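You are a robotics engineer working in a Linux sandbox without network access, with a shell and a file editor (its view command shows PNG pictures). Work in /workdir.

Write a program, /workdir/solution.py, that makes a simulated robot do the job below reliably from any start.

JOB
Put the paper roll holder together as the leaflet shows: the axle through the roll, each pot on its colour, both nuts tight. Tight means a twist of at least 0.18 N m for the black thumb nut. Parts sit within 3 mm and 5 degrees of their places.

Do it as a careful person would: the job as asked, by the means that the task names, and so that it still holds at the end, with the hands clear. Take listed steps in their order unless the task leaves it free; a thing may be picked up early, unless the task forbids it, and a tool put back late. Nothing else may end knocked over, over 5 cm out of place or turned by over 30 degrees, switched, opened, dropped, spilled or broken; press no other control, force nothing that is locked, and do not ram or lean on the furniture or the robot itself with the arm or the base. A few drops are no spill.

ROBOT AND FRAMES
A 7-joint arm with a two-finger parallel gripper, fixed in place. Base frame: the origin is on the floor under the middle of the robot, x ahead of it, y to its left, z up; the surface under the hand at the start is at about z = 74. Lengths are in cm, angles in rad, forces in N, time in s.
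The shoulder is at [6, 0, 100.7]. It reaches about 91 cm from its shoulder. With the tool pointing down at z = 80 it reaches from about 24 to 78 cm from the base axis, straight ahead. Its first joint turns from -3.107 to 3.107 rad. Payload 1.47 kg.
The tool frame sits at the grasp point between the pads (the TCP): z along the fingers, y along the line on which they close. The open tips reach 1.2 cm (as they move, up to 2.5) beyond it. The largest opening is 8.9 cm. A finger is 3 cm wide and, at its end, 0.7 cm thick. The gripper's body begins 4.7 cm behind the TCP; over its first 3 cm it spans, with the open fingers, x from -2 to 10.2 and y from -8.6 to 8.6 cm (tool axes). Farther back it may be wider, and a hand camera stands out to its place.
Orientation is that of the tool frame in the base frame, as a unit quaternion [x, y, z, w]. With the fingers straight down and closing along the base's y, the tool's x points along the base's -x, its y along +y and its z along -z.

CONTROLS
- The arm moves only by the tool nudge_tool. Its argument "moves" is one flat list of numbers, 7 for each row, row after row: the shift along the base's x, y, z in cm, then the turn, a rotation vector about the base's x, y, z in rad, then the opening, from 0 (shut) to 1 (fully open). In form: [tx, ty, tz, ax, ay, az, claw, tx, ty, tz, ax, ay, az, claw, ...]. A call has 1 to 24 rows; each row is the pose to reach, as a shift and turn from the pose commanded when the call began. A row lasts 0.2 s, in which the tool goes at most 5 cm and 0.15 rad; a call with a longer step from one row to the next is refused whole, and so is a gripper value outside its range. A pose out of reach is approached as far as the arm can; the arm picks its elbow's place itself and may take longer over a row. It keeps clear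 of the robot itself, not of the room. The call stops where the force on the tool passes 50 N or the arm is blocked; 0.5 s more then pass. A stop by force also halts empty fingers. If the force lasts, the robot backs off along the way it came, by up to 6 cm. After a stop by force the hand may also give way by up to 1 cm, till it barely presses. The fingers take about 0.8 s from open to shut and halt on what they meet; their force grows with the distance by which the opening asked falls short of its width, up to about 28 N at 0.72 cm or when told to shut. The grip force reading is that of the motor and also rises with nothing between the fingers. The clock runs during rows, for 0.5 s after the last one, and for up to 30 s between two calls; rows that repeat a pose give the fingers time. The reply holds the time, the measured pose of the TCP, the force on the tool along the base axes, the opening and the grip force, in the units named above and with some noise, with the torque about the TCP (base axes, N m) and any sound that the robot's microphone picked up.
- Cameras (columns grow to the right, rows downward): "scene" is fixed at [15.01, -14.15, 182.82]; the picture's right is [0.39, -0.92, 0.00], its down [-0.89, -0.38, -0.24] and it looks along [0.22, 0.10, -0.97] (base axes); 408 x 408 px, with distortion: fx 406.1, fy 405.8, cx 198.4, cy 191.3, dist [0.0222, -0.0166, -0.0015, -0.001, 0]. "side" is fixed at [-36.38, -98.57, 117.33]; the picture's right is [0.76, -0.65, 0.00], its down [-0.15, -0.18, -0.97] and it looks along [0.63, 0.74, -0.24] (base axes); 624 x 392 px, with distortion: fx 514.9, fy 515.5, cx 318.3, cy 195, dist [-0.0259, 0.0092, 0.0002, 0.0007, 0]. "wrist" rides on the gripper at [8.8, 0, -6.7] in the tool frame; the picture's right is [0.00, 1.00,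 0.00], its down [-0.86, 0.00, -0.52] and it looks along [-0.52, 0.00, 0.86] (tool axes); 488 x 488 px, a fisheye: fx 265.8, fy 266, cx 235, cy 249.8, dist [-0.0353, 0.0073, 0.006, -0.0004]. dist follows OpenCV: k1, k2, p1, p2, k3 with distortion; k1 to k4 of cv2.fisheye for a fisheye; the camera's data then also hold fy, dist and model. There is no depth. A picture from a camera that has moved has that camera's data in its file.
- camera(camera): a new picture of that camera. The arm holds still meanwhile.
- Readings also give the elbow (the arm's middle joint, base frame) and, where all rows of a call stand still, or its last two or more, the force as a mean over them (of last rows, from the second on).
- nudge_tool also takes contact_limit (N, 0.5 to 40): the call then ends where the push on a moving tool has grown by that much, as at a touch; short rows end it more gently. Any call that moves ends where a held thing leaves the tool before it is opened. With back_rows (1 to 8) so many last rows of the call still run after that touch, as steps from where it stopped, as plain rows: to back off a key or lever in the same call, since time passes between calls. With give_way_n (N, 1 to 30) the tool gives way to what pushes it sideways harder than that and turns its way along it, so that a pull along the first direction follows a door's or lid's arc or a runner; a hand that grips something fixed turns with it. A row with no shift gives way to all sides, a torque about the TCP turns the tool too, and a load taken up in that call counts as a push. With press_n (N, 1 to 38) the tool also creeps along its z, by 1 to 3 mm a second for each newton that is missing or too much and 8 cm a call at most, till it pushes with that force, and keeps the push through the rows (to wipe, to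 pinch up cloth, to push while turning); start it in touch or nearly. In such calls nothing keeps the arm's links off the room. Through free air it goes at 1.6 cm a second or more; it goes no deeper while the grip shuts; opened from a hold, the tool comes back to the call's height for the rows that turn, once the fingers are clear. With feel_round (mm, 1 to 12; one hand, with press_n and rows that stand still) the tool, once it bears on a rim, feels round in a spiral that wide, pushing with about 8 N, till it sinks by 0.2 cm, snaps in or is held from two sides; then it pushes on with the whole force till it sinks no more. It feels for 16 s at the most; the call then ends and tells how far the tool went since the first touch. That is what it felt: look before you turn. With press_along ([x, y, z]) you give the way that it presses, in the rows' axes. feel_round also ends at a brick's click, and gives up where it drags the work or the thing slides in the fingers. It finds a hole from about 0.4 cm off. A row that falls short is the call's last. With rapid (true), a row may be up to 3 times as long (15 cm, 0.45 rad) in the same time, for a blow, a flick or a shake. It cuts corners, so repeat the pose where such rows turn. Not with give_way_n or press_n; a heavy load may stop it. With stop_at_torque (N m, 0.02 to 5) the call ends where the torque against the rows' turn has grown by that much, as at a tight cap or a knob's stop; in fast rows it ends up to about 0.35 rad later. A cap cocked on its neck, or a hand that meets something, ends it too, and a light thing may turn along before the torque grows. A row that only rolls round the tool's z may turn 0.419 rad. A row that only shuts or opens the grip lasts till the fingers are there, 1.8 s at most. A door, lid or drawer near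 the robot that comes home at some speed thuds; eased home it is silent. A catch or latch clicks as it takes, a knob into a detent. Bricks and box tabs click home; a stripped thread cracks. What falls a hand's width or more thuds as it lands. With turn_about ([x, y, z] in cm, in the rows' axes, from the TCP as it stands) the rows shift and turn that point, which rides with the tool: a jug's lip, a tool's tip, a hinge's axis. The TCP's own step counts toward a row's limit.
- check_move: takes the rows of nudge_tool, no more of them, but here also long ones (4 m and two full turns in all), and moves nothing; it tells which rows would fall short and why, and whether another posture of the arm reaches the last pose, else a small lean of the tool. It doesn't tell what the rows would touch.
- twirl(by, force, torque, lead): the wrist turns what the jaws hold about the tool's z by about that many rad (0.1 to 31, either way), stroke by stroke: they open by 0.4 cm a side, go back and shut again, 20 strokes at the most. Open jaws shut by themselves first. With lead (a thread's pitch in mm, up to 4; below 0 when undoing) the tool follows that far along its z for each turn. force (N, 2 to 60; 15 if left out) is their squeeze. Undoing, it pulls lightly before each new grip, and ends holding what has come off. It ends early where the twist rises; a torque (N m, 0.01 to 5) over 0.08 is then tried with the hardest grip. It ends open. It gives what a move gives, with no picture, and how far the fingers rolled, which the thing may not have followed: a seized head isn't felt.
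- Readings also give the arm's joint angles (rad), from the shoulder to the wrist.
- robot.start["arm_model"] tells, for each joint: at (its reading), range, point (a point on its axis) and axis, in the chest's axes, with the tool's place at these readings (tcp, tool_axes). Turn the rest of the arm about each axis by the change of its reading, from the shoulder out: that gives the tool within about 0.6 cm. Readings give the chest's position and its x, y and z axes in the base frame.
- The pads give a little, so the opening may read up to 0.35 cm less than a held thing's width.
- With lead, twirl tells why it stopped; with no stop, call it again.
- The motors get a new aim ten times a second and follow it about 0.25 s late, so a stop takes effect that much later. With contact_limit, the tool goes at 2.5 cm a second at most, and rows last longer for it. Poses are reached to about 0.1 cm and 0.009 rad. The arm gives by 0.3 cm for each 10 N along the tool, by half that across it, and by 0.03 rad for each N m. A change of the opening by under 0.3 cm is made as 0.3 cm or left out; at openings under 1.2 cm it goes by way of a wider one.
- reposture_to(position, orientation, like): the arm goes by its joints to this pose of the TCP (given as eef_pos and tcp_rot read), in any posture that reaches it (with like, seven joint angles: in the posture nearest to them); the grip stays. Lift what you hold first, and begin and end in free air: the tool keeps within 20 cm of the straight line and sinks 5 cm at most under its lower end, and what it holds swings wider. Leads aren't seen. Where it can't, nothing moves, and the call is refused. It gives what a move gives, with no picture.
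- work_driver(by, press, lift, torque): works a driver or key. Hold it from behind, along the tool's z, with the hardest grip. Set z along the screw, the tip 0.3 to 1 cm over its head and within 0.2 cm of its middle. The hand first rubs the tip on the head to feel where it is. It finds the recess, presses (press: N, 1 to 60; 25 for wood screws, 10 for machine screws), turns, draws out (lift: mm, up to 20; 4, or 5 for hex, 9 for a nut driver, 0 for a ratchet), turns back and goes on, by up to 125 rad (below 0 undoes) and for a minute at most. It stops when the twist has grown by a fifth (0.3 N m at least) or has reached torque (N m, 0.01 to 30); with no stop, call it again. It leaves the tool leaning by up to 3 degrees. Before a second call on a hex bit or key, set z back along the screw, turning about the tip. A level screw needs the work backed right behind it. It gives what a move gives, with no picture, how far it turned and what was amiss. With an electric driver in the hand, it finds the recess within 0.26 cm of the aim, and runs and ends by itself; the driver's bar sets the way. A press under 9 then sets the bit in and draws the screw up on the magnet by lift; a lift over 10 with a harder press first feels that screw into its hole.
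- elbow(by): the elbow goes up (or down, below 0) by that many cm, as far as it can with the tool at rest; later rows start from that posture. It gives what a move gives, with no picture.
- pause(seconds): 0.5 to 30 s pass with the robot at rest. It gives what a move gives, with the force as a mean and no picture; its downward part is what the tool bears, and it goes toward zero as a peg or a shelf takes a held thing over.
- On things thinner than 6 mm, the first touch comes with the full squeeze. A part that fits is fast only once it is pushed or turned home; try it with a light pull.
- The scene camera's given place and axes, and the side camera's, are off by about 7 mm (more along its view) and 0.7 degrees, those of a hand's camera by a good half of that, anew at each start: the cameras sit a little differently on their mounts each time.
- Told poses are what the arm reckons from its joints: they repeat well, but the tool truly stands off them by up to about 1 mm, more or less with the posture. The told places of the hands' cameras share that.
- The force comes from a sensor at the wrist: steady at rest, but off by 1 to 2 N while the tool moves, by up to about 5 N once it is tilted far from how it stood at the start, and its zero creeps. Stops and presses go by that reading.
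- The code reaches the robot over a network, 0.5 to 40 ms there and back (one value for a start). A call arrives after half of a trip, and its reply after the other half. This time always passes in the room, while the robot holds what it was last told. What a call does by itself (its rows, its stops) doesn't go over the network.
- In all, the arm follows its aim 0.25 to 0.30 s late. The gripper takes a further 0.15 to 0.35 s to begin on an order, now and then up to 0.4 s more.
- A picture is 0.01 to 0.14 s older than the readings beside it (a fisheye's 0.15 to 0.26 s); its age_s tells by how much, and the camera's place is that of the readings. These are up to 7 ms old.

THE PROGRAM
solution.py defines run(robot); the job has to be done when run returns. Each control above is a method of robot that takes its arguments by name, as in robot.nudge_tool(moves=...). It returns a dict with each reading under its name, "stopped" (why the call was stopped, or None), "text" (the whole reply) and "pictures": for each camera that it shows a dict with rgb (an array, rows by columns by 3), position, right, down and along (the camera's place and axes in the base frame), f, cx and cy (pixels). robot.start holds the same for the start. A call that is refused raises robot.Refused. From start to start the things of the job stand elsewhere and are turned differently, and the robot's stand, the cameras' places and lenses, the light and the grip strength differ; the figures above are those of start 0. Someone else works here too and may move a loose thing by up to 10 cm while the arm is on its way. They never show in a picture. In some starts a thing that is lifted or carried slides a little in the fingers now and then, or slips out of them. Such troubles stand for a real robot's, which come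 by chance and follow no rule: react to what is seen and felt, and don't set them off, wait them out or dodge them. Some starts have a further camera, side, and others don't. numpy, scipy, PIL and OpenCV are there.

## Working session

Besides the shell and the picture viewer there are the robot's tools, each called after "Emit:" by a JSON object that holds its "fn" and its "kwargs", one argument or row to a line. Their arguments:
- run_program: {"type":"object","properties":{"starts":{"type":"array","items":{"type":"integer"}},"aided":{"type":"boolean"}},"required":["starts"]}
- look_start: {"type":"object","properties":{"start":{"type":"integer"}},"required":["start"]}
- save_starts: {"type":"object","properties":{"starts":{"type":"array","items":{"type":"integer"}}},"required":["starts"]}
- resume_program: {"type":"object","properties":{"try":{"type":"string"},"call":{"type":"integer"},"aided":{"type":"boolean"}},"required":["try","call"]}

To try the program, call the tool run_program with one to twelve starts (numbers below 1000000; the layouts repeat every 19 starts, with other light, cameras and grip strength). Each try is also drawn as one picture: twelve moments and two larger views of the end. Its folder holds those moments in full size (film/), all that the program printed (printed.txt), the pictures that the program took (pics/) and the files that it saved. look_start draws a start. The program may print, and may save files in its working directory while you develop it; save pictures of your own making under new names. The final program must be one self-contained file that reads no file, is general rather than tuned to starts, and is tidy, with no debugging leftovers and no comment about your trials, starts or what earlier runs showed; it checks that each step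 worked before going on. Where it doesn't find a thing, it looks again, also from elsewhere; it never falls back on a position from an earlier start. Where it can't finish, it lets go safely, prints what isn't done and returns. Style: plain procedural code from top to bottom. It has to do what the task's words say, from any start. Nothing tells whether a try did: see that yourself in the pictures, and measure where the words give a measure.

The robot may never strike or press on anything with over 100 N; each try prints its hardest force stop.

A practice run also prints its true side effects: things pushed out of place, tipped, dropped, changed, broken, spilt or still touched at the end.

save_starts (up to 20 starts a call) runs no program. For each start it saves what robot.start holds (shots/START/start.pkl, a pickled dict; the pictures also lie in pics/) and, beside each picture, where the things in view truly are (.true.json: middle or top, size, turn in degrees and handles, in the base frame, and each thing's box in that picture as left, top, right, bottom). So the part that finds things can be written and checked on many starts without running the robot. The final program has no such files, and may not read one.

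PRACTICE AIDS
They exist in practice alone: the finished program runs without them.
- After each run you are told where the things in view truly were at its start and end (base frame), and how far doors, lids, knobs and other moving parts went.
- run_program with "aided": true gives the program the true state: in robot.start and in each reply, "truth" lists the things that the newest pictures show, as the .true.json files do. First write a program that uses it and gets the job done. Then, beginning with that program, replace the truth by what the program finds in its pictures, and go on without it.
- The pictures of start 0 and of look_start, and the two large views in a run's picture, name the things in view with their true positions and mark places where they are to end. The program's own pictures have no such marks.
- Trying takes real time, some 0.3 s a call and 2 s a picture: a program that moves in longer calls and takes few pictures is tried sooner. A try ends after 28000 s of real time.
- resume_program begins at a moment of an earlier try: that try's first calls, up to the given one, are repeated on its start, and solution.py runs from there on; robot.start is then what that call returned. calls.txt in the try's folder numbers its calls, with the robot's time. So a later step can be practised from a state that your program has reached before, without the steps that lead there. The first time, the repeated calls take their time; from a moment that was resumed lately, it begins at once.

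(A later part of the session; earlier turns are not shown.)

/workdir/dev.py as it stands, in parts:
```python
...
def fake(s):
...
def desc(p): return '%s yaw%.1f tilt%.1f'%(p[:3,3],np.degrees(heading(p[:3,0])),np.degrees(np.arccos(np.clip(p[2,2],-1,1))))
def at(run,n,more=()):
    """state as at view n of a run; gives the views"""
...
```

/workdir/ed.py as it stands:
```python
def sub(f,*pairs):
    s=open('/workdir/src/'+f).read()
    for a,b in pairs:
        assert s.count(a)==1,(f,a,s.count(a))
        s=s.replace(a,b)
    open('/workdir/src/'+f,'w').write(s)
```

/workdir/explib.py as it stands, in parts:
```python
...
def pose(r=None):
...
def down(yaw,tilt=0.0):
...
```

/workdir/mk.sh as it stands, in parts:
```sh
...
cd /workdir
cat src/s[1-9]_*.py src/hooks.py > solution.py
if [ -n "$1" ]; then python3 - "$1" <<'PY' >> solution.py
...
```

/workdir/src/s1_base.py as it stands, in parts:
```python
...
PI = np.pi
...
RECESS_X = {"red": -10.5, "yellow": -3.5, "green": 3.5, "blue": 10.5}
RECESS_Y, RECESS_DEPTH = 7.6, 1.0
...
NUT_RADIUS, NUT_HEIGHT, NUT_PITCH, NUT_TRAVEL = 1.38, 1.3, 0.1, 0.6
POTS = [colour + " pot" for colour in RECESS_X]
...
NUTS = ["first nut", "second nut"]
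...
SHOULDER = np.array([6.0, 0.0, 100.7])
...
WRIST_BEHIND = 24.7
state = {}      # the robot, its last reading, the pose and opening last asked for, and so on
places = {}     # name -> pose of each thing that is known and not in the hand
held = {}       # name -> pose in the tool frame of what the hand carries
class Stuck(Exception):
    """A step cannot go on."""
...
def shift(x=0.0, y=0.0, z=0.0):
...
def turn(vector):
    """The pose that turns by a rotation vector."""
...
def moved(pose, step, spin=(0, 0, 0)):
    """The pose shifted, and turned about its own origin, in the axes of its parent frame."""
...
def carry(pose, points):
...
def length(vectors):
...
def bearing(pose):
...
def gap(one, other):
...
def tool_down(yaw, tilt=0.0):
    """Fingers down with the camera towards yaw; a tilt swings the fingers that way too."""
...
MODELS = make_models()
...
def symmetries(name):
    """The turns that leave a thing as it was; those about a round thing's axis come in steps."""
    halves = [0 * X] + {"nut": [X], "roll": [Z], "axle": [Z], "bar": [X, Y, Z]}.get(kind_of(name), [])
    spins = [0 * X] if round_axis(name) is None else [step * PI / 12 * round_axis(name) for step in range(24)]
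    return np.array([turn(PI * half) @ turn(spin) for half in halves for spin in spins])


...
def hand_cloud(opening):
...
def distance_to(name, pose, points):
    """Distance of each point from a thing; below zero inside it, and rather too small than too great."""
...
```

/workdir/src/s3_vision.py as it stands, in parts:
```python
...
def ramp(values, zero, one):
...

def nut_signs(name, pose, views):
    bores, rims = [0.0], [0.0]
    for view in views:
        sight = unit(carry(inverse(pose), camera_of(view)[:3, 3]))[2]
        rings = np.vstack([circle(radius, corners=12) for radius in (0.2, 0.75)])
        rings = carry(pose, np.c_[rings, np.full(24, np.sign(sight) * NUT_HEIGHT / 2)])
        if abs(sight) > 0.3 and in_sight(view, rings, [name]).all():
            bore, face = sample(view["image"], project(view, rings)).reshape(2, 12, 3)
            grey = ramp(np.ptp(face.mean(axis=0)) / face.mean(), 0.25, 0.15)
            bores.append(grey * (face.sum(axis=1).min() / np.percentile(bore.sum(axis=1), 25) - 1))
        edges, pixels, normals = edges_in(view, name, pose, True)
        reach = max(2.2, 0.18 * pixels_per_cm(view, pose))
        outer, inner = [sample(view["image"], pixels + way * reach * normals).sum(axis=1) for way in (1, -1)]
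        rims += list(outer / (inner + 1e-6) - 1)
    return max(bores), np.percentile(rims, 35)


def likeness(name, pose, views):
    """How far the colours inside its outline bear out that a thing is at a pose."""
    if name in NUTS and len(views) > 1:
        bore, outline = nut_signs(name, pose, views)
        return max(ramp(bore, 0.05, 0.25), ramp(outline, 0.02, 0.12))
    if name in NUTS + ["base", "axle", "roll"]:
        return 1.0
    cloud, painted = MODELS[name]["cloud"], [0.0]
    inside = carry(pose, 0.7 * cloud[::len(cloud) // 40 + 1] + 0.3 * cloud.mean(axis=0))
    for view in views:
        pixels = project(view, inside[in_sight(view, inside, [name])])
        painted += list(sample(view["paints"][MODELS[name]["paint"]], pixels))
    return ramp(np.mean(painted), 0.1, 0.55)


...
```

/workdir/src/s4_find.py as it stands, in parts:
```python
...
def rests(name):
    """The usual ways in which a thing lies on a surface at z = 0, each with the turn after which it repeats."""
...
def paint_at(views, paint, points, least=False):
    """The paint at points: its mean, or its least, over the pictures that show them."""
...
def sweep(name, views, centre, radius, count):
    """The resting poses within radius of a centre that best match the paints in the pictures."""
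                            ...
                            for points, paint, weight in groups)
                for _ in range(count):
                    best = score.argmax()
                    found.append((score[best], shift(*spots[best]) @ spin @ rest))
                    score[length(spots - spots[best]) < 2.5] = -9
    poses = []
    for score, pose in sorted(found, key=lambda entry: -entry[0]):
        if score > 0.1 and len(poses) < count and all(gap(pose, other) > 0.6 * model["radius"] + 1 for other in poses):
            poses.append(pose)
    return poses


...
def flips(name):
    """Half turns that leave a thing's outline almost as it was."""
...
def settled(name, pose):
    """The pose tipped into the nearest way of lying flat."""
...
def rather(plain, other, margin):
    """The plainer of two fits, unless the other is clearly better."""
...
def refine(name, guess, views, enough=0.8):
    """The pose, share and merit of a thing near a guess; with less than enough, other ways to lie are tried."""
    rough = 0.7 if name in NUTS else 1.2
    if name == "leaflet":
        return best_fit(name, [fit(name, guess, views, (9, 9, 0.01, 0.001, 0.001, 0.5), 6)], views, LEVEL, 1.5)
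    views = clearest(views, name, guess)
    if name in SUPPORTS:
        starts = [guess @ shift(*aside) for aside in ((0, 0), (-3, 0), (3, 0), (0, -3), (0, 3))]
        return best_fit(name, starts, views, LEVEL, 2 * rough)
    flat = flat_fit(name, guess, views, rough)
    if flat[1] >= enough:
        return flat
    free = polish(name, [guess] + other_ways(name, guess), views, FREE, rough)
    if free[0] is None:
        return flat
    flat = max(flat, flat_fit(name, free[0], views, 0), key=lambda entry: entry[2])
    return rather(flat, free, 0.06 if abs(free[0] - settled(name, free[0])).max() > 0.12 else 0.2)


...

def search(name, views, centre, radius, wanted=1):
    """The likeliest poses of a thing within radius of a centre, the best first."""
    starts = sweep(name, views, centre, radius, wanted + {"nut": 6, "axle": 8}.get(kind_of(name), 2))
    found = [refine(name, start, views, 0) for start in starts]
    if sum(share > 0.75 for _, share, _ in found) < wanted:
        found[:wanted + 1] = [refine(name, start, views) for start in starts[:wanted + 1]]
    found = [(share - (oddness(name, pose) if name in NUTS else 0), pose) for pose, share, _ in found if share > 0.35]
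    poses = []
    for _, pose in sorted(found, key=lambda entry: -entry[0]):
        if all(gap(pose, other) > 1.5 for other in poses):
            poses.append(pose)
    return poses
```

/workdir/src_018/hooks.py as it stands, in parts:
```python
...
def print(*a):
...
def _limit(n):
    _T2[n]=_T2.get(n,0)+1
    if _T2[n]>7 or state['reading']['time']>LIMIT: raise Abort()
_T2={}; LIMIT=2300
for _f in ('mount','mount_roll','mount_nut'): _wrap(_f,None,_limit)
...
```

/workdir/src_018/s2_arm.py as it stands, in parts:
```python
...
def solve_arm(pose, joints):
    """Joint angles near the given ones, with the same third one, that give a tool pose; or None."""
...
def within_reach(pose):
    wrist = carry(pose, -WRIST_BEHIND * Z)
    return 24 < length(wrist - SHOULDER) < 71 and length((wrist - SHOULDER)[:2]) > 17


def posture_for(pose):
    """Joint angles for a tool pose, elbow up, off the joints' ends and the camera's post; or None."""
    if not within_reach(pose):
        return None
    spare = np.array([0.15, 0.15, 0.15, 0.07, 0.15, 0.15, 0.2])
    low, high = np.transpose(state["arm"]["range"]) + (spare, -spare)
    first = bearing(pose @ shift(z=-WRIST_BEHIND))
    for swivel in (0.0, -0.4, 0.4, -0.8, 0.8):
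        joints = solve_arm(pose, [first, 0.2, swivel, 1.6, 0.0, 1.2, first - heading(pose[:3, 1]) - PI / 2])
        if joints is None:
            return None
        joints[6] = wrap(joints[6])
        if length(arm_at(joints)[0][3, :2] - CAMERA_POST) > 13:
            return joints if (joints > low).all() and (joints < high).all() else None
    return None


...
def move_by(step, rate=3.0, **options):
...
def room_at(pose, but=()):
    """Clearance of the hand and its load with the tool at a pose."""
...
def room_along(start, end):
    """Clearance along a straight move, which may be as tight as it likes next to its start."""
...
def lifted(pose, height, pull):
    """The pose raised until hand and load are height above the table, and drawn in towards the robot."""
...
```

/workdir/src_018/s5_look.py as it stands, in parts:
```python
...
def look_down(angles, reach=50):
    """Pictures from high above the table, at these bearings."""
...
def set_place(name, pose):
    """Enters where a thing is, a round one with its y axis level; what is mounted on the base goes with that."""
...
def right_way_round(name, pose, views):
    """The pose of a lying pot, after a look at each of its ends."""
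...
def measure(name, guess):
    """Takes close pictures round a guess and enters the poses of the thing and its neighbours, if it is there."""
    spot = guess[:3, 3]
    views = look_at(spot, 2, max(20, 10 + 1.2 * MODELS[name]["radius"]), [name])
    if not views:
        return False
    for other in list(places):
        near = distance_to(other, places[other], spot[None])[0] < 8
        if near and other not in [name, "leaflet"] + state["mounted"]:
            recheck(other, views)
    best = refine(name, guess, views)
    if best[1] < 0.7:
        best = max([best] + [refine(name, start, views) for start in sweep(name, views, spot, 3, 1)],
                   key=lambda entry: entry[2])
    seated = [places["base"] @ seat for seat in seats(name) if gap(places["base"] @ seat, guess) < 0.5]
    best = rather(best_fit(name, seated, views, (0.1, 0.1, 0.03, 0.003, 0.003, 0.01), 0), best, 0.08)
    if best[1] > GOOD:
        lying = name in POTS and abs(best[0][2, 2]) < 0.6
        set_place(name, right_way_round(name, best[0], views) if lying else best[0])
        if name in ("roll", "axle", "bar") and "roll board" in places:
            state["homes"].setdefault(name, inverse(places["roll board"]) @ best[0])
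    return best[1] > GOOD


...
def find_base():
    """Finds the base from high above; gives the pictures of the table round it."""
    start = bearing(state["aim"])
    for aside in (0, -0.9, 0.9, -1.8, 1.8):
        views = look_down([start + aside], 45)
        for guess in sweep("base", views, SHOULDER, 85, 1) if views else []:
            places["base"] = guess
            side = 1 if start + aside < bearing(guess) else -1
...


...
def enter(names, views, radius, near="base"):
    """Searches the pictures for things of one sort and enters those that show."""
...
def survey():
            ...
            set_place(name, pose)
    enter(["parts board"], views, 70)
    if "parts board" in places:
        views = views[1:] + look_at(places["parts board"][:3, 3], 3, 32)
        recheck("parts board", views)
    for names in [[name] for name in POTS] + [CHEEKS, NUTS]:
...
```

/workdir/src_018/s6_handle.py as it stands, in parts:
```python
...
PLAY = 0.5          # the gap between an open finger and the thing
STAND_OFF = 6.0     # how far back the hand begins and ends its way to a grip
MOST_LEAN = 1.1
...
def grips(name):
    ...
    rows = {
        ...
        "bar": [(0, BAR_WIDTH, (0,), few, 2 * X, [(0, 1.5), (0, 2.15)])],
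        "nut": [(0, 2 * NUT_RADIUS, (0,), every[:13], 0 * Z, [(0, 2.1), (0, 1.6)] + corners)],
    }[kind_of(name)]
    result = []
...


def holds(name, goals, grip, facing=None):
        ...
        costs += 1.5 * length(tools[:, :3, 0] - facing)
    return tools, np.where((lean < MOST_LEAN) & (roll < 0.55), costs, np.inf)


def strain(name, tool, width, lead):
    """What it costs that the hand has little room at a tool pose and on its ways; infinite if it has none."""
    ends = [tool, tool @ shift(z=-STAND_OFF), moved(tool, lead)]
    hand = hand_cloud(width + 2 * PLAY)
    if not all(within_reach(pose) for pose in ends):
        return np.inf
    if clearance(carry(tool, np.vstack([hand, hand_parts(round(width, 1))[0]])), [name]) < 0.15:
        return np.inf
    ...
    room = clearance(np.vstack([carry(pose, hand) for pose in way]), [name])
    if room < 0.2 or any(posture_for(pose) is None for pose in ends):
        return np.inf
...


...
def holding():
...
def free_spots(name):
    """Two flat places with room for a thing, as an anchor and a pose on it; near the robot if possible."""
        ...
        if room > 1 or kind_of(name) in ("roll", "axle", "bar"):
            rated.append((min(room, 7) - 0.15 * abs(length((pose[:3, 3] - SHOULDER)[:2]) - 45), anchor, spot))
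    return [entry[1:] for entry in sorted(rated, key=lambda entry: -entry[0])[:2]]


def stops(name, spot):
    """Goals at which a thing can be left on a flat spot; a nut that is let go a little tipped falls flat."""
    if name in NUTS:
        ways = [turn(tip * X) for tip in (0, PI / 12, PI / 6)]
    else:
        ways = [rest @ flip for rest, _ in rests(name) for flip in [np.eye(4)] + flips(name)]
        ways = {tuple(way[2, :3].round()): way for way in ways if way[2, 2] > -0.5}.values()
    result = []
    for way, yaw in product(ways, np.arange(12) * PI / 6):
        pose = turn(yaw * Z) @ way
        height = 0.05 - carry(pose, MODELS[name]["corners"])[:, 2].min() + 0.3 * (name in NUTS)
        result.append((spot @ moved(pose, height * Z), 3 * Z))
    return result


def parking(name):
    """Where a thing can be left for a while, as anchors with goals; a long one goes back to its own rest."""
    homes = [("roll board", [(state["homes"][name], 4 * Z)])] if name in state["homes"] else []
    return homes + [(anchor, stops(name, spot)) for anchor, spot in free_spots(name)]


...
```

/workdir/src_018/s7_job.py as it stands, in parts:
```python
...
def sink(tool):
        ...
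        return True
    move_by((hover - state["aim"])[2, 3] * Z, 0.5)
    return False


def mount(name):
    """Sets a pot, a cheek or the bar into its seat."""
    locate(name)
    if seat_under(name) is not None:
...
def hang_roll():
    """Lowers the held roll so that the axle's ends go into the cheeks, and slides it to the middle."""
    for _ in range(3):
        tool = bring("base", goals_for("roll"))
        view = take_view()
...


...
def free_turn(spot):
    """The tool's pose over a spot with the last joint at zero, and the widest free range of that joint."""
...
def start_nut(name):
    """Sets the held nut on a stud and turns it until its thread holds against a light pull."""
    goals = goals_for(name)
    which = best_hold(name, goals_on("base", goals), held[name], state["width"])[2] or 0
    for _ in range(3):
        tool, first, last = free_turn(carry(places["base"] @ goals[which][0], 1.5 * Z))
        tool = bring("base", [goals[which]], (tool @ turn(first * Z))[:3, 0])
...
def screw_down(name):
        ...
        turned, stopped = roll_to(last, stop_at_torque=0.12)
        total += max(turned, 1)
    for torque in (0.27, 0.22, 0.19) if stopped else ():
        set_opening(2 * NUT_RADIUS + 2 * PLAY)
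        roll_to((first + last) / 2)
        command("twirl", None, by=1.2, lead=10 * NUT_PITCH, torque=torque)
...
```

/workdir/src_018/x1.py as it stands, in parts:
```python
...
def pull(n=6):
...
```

```bash
cd /workdir; cat > e5.py <<'E'
from ed import sub
sub('s1_base.py',('{"nut": [X], "roll": [Z]','{"roll": [Z]'))
sub('s3_vision.py',
('''def nut_signs(name, pose, views):
    bores, rims = [0.0], [0.0]
''','''def nut_likeness(name, pose, views):
    """How clearly the pictures show a nut's dark bore in its grey face, or its dark outline; its face may glare."""
    bores, rims = [0.0], [0.0]
'''),
('''    return max(bores), np.percentile(rims, 35)
''','''    return max(ramp(max(bores), 0.05, 0.25), ramp(np.percentile(rims, 35), 0.02, 0.14))
'''),
('''        bore, outline = nut_signs(name, pose, views)
        return max(ramp(bore, 0.05, 0.25), ramp(outline, 0.02, 0.12))
''','''        return nut_likeness(name, pose, views)
'''))
sub('s4_find.py',
('''    return rather(flat, free, 0.06 if abs(free[0] - settled(name, free[0])).max() > 0.12 else 0.2)
''','''    leaning = abs(free[0] - settled(name, free[0])).max() > (0.33 if name in NUTS else 0.12)
    return rather(flat, free, 0.06 if leaning else 0.2)
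'''),
('''def search(name, views, centre''','''def facing(name, pose, side):
    """The pose, or for a nut its turned-over twin if that has its top nearer to a side; its faces look alike."""
    return pose @ turn(PI * X) if name in NUTS and pose[:3, 2] @ side < 0 else pose


def search(name, views, centre'''),
('''            poses.append(pose)
    return poses
''' if False else '''        if all(gap(pose, other) > 1.5 for other in poses):
            poses.append(pose)
''','''        if all(gap(pose, other) > 1.5 for other in poses):
            poses.append(top_towards(name, pose, Z))
'''),('def facing(name','def top_towards(name'))
sub('s5_look.py',
('''        lying = name in POTS and abs(best[0][2, 2]) < 0.6
        set_place(name, right_way_round(name, best[0], views) if lying else best[0])
''','''        pose = top_towards(name, best[0], guess[:3, 2])
        set_place(name, right_way_round(name, pose, views) if name in POTS and abs(pose[2, 2]) < 0.6 else pose)
'''),
('''    for aside in (0, -0.9, 0.9, -1.8, 1.8):
        views = look_down([start + aside], 45)
        for guess in sweep("base", views, SHOULDER, 85, 1) if views else []:
''','''    for aside in np.array([0, 0.6, 1.2, -0.6, 1.8, -1.2]) * (-1 if start > 0.3 else 1):
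        views = look_down([start + aside], 45)
        for guess in sweep("base", views, SHOULDER, 85, 1) if views else []:
            colours = [paint_at(views, colour, carry(guess, [(x, RECESS_Y, -0.5)])) for colour, x in RECESS_X.items()]
            if np.sum(colours) < 1.8:
                continue
'''),
('''    enter(["parts board"], views, 70)
''','''    enter(["parts board"], views, 70)
    if "parts board" not in places:
        enter(["parts board"], look_down(bearing(places["base"]) + np.linspace(-1.05, 1.05, 4), 54), 70)
'''))
sub('s6_handle.py',
('''        "nut": [(0, 2 * NUT_RADIUS, (0,), every[:13], 0 * Z, [(0, 2.1), (0, 1.6)] + corners)],
''','''        "nut": [(0, 2 * NUT_RADIUS, (0,), every, 0 * Z, [(0, 2.1), (0, 1.6)] + corners + [(1.2, 2.15), (-1.2, 2.15)])],
'''),
('''    return tools, np.where((lean < MOST_LEAN) & (roll < 0.55), costs, np.inf)
''','''    return tools, np.where((lean < MOST_LEAN + 0.15 * bool(held)) & (roll < 0.55), costs, np.inf)
'''),
('''    """What it costs that the hand has little room at a tool pose and on its ways; infinite if it has none."""
    ends = [tool, tool @ shift(z=-STAND_OFF), moved(tool, lead)]
    hand = hand_cloud(width + 2 * PLAY)
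''','''    """What it costs that the hand has little room at a tool pose and on its ways; infinite if it has none."""
    ends = [tool, tool @ shift(z=-STAND_OFF), moved(tool, lead)]
    hand, least = hand_cloud(width + 2 * PLAY), 0.0 if held else 0.15
'''),
('''[0]])), [name]) < 0.15:''','''[0]])), [name]) < least:'''),
('''    if room < 0.2 or any''','''    if room < least + 0.05 or any'''),
('''            rated.append((min(room, 7) - 0.15 * abs(length((pose[:3, 3] - SHOULDER)[:2]) - 45), anchor, spot))
''','''            awkward = abs(length((pose[:3, 3] - SHOULDER)[:2]) - 45) + 0.7 * length(spot[:3, 3])
            rated.append((min(room, 7) - 0.15 * awkward, anchor, spot))
'''),
('''def stops(name, spot):
    """Goals at which a thing can be left on a flat spot; a nut that is let go a little tipped falls flat."""
    if name in NUTS:
        ways = [turn(tip * X) for tip in (0, PI / 12, PI / 6)]
    else:
        ways = [rest @ flip for rest, _ in rests(name) for flip in [np.eye(4)] + flips(name)]
        ways = {tuple(way[2, :3].round()): way for way in ways if way[2, 2] > -0.5}.values()
    result = []
''','''def stops(name, spot, ways):
    """Goals at which a thing can be left on a flat spot, lying in one of some ways."""
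    result = []
'''),
('0.3 * (name in NUTS)\n','0.4 * (name in NUTS)\n'),
('''    """Where a thing can be left for a while, as anchors with goals; a long one goes back to its own rest."""
    homes = [("roll board", [(state["homes"][name], 4 * Z)])] if name in state["homes"] else []
    return homes + [(anchor, stops(name, spot)) for anchor, spot in free_spots(name)]
''','''    """Where a thing can be left for a while, as anchors with goals, the most useful first.

    A long thing goes back to its own rest. A nut is best left top up, or tipped so that it
    falls that way; else on its edge, from where it can be turned further; else upside down.
    """
    homes = [("roll board", [(state["homes"][name], 4 * Z)])] if name in state["homes"] else []
    if name in NUTS:
        groups = [[turn(np.radians(tip) * X) for tip in tips] for tips in ((0, 15, 30, 45), (90,), (180,))]
    else:
        ways = [rest @ flip for rest, _ in rests(name) for flip in [np.eye(4)] + flips(name)]
        groups = [{tuple(way[2, :3].round()): way for way in ways if way[2, 2] > -0.5}.values()]
    return homes + [(anchor, stops(name, spot, ways)) for ways in groups for anchor, spot in free_spots(name)]
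'''))
sub('s7_job.py',
('''    """Sets the held nut on a stud and turns it until its thread holds against a light pull."""
''','''    """Sets the held nut on a stud and turns it until its thread holds against a light pull.

    The thread takes from one side only: a nut that slides down the stud is upside down.
    """
'''),
('''    for _ in range(3):
        tool, first, last = free_turn(carry(''','''    loose = 0
    for _ in range(4):
        tool, first, last = free_turn(carry('''),
('''            move_by((hover - state["aim"])[2, 3] * Z, 0.5)
    raise Stuck("the %s does not catch the thread" % name)
''','''            move_by((hover - state["aim"])[2, 3] * Z, 0.5)
            loose += 1
        if loose == 2 and holding():
            state["grip"] = held[name] = held[name] @ turn(PI * X)
            raise Stuck("the %s is upside down" % name)
    raise Stuck("the %s does not catch the thread" % name)
'''),
('''        total += max(turned, 1)
''','''        total += max(turned, 1)
    if total >= 3 * PI * NUT_TRAVEL / NUT_PITCH and not stopped:
        places[name] = places[name] @ turn(PI * X)
'''))
sub('hooks.py',('_T2[n]>7','_T2[n]>10'),('LIMIT=2300','LIMIT=2800'))
E
python3 e5.py
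cat > t21.py <<'E'
from dev import *
fake(57); print(np.array(state['arm']['range']))
import dev; dev.within_reach=lambda p:True
for x in (20,22,24,26,28.6,31):
    for z in (80.6,83.5,90):
        t=shift(x,5.9,z)@tool_down(bearing(shift(x,5.9,z))); j=posture_for(t); print(x,z,length(carry(t,-WRIST_BEHIND*Z)-SHOULDER).round(1),j)
E
python3 t21.py; grep -m1 -A12 'pick yellow' runs/018_start45/log.txt | cut -c1-150
```

```text
[[-3.05  3.05]
 [-2.02  2.06]
 [-3.05  3.05]
 [-0.05  3.16]
 [-3.05  3.05]
 [-1.66  3.11]
 [-3.05  3.05]]
20 80.6 15.9 None
20 83.5 16.9 None
20 90 20.7 [ 0.4  -1.35  0.    3.07  0.    1.42  0.  ]
22 80.6 17.7 None
22 83.5 18.6 None
22 90 22.1 [ 0.35 -1.22  0.    3.04  0.    1.32  0.  ]
24 80.6 19.5 None
24 83.5 20.4 None
24 90 23.6 [ 0.32 -1.09  0.    3.    0.    1.23  0.  ]
26 80.6 21.4 None
26 83.5 22.2 None
26 90 25.1 [ 0.29 -0.97  0.    2.96  0.    1.15  0.  ]
28.6 80.6 23.8 [ 0.26 -0.54  0.    3.06  0.    0.62  0.  ]
28.6 83.5 24.5 [ 0.26 -0.66  0.    3.02  0.    0.78  0.  ]
28.6 90 27.2 [ 0.26 -0.83  0.    2.9   0.    1.07  0.  ]
31 80.6 26.1 [ 0.23 -0.42  0.    2.98  0.    0.58  0.  ]
31 83.5 26.8 [ 0.23 -0.54  0.    2.95  0.    0.73  0.  ]
31 90 29.3 [ 0.23 -0.71  0.    2.84  0.    1.01  0.  ]
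[71 t155 c115] pick yellow pot 5.0 [1.  0.  1.6] [ 65.33 -18.25  77.89] hd6 lean30
   . 72 nudge_tool  t164 [ 68.95 -20.2   84.4 ] F[ 0.1 -0.1  0. ] M[0.02 0.02 0.01] w5.96 j1.08 
   . 73 nudge_tool  t165 [ 68.91 -20.18  88.41] F[-0.1 -0.1 -0.1] M[ 0.02 -0.01  0.  ] w5.96 j1.10 
   . 74 reposture_to  t168 [ 65.74 -21.24  89.61] F[ 0.3 -0.2  0.1] M[0.02 0.04 0.03] w5.96 j-0.61 
   . 75 nudge_tool  t169 [ 65.77 -21.25  83.11] F[ 0.2 -0.2  0.5] M[-0.01  0.03  0.03] w5.96 j-0.68 
   . 77 view v016
   . 78 nudge_tool  t171 [ 65.65 -20.33  81.44] F[ 0.2 -0.3  0.4] M[0.02 0.02 0.02] w5.96 j-0.70 
   . 79 nudge_tool {'contact_limit': 6} t173 [ 65.43 -18.35  77.91] F[ 0.2 -0.3  0.1] M[0.03 0.04 0.03] w5.96 j-0.72 
   . 80 nudge_tool  t175 [ 65.43 -18.36  77.92] F[ 0.3 -0.3  0.2] M[0.02 0.04 0.03] w4.97 j-0.72 
   . 81 nudge_tool  t176 [ 65.45 -18.36  79.9 ] F[ 0.  -0.2 -0.4] M[0.02 0.01 0.01] w4.97 j-0.70 
   . 82 nudge_tool  t177 [ 65.41 -18.35  81.88] F[ 0.6 -0.3  0.6] M[-0.03  0.08  0.05] w4.97 j-0.69 
   . 84 view v017
[84 t178 c115]  regauge yellow pot [0.93 0.04 1.6 ] ERR[-0.07  0.   -0.04] y-84.0 t90
```

```bash
cd /workdir; python3 - <<'E'
from ed import sub
sub('s2_arm.py',('return 24 < length','return 21 < length'),('[0.15, 0.15, 0.15, 0.07, 0.15, 0.15, 0.2]','[0.15, 0.15, 0.15, 0.04, 0.15, 0.15, 0.2]'))
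E
cat > t21.py <<'E'
from dev import *
fake(45); v=at('018_start45',17); state['aim']=v['tool']; print(desc(v['tool']),room_at(v['tool']))
def parts(pose):
    cl=carry(pose,np.vstack([hand_cloud(state['reading']['opening'])]+[carry(g,MODELS[n]['cloud']) for n,g in held.items()]))
    return {n:round(float(distance_to(n,p,cl).min()),1) for n,p in places.items() if distance_to(n,p,cl).min()<3}
print(parts(v['tool']))
for h in (5,7,9,11,14,19,30):
    for pull in (0,8,16,28):
        via=lifted(state['aim'],h,pull); j=solve_arm(via,state['reading']['joint angles'])
        print(h,pull,j is not None,'%.1f %.1f'%(room_at(via),room_along(state['aim'],via)),parts(via))
print(state['reading']['joint angles'])
E
python3 t21.py
```

```text
[ 65.41 -18.35  81.88] yaw6.1 tilt150.1 1.1660061083399882
{'leaflet': 1.9}
5 0 True 1.2 1.5 {'leaflet': 1.9}
5 8 True 0.7 0.3 {'leaflet': 1.4, 'first cheek': 2.7}
5 16 True -0.8 -0.5 {'first cheek': -0.8}
5 28 True -0.5 -0.5 {'first cheek': 2.2, 'second cheek': -0.5}
7 0 True 1.2 1.5 {'leaflet': 1.9}
7 8 True 1.3 0.5 {'leaflet': 2.0, 'first cheek': 2.7}
7 16 True -0.8 -0.5 {'first cheek': -0.8}
7 28 True 0.2 -0.5 {'first cheek': 2.2, 'second cheek': 0.2}
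9 0 True 1.2 1.5 {'leaflet': 1.9}
9 8 True 1.9 0.6 {'leaflet': 2.6, 'first cheek': 2.8}
9 16 True 0.2 -0.3 {'first cheek': 0.2}
9 28 True 1.1 -0.5 {'first cheek': 2.3, 'second cheek': 1.1}
11 0 True 1.2 1.5 {'leaflet': 1.9}
11 8 True 2.5 0.5 {}
11 16 True 1.8 0.5 {'first cheek': 1.8}
11 28 True 2.2 -0.4 {'second cheek': 2.2}
14 0 True 1.2 1.5 {'leaflet': 1.9}
14 8 True 2.8 0.7 {}
14 16 True 3.3 0.6 {}
14 28 True 4.8 0.3 {}
19 0 True 1.4 1.5 {'leaflet': 2.1}
19 8 True 2.8 0.8 {}
19 16 True 3.3 0.6 {}
19 28 True 5.5 0.5 {}
30 0 False 2.3 1.5 {}
30 8 True 3.4 1.0 {}
30 16 True 6.1 0.8 {}
30 28 True 10.0 0.7 {}
[-0.461, 0.941, 0.003, 1.082, 0.431, 1.438, -0.689]
```

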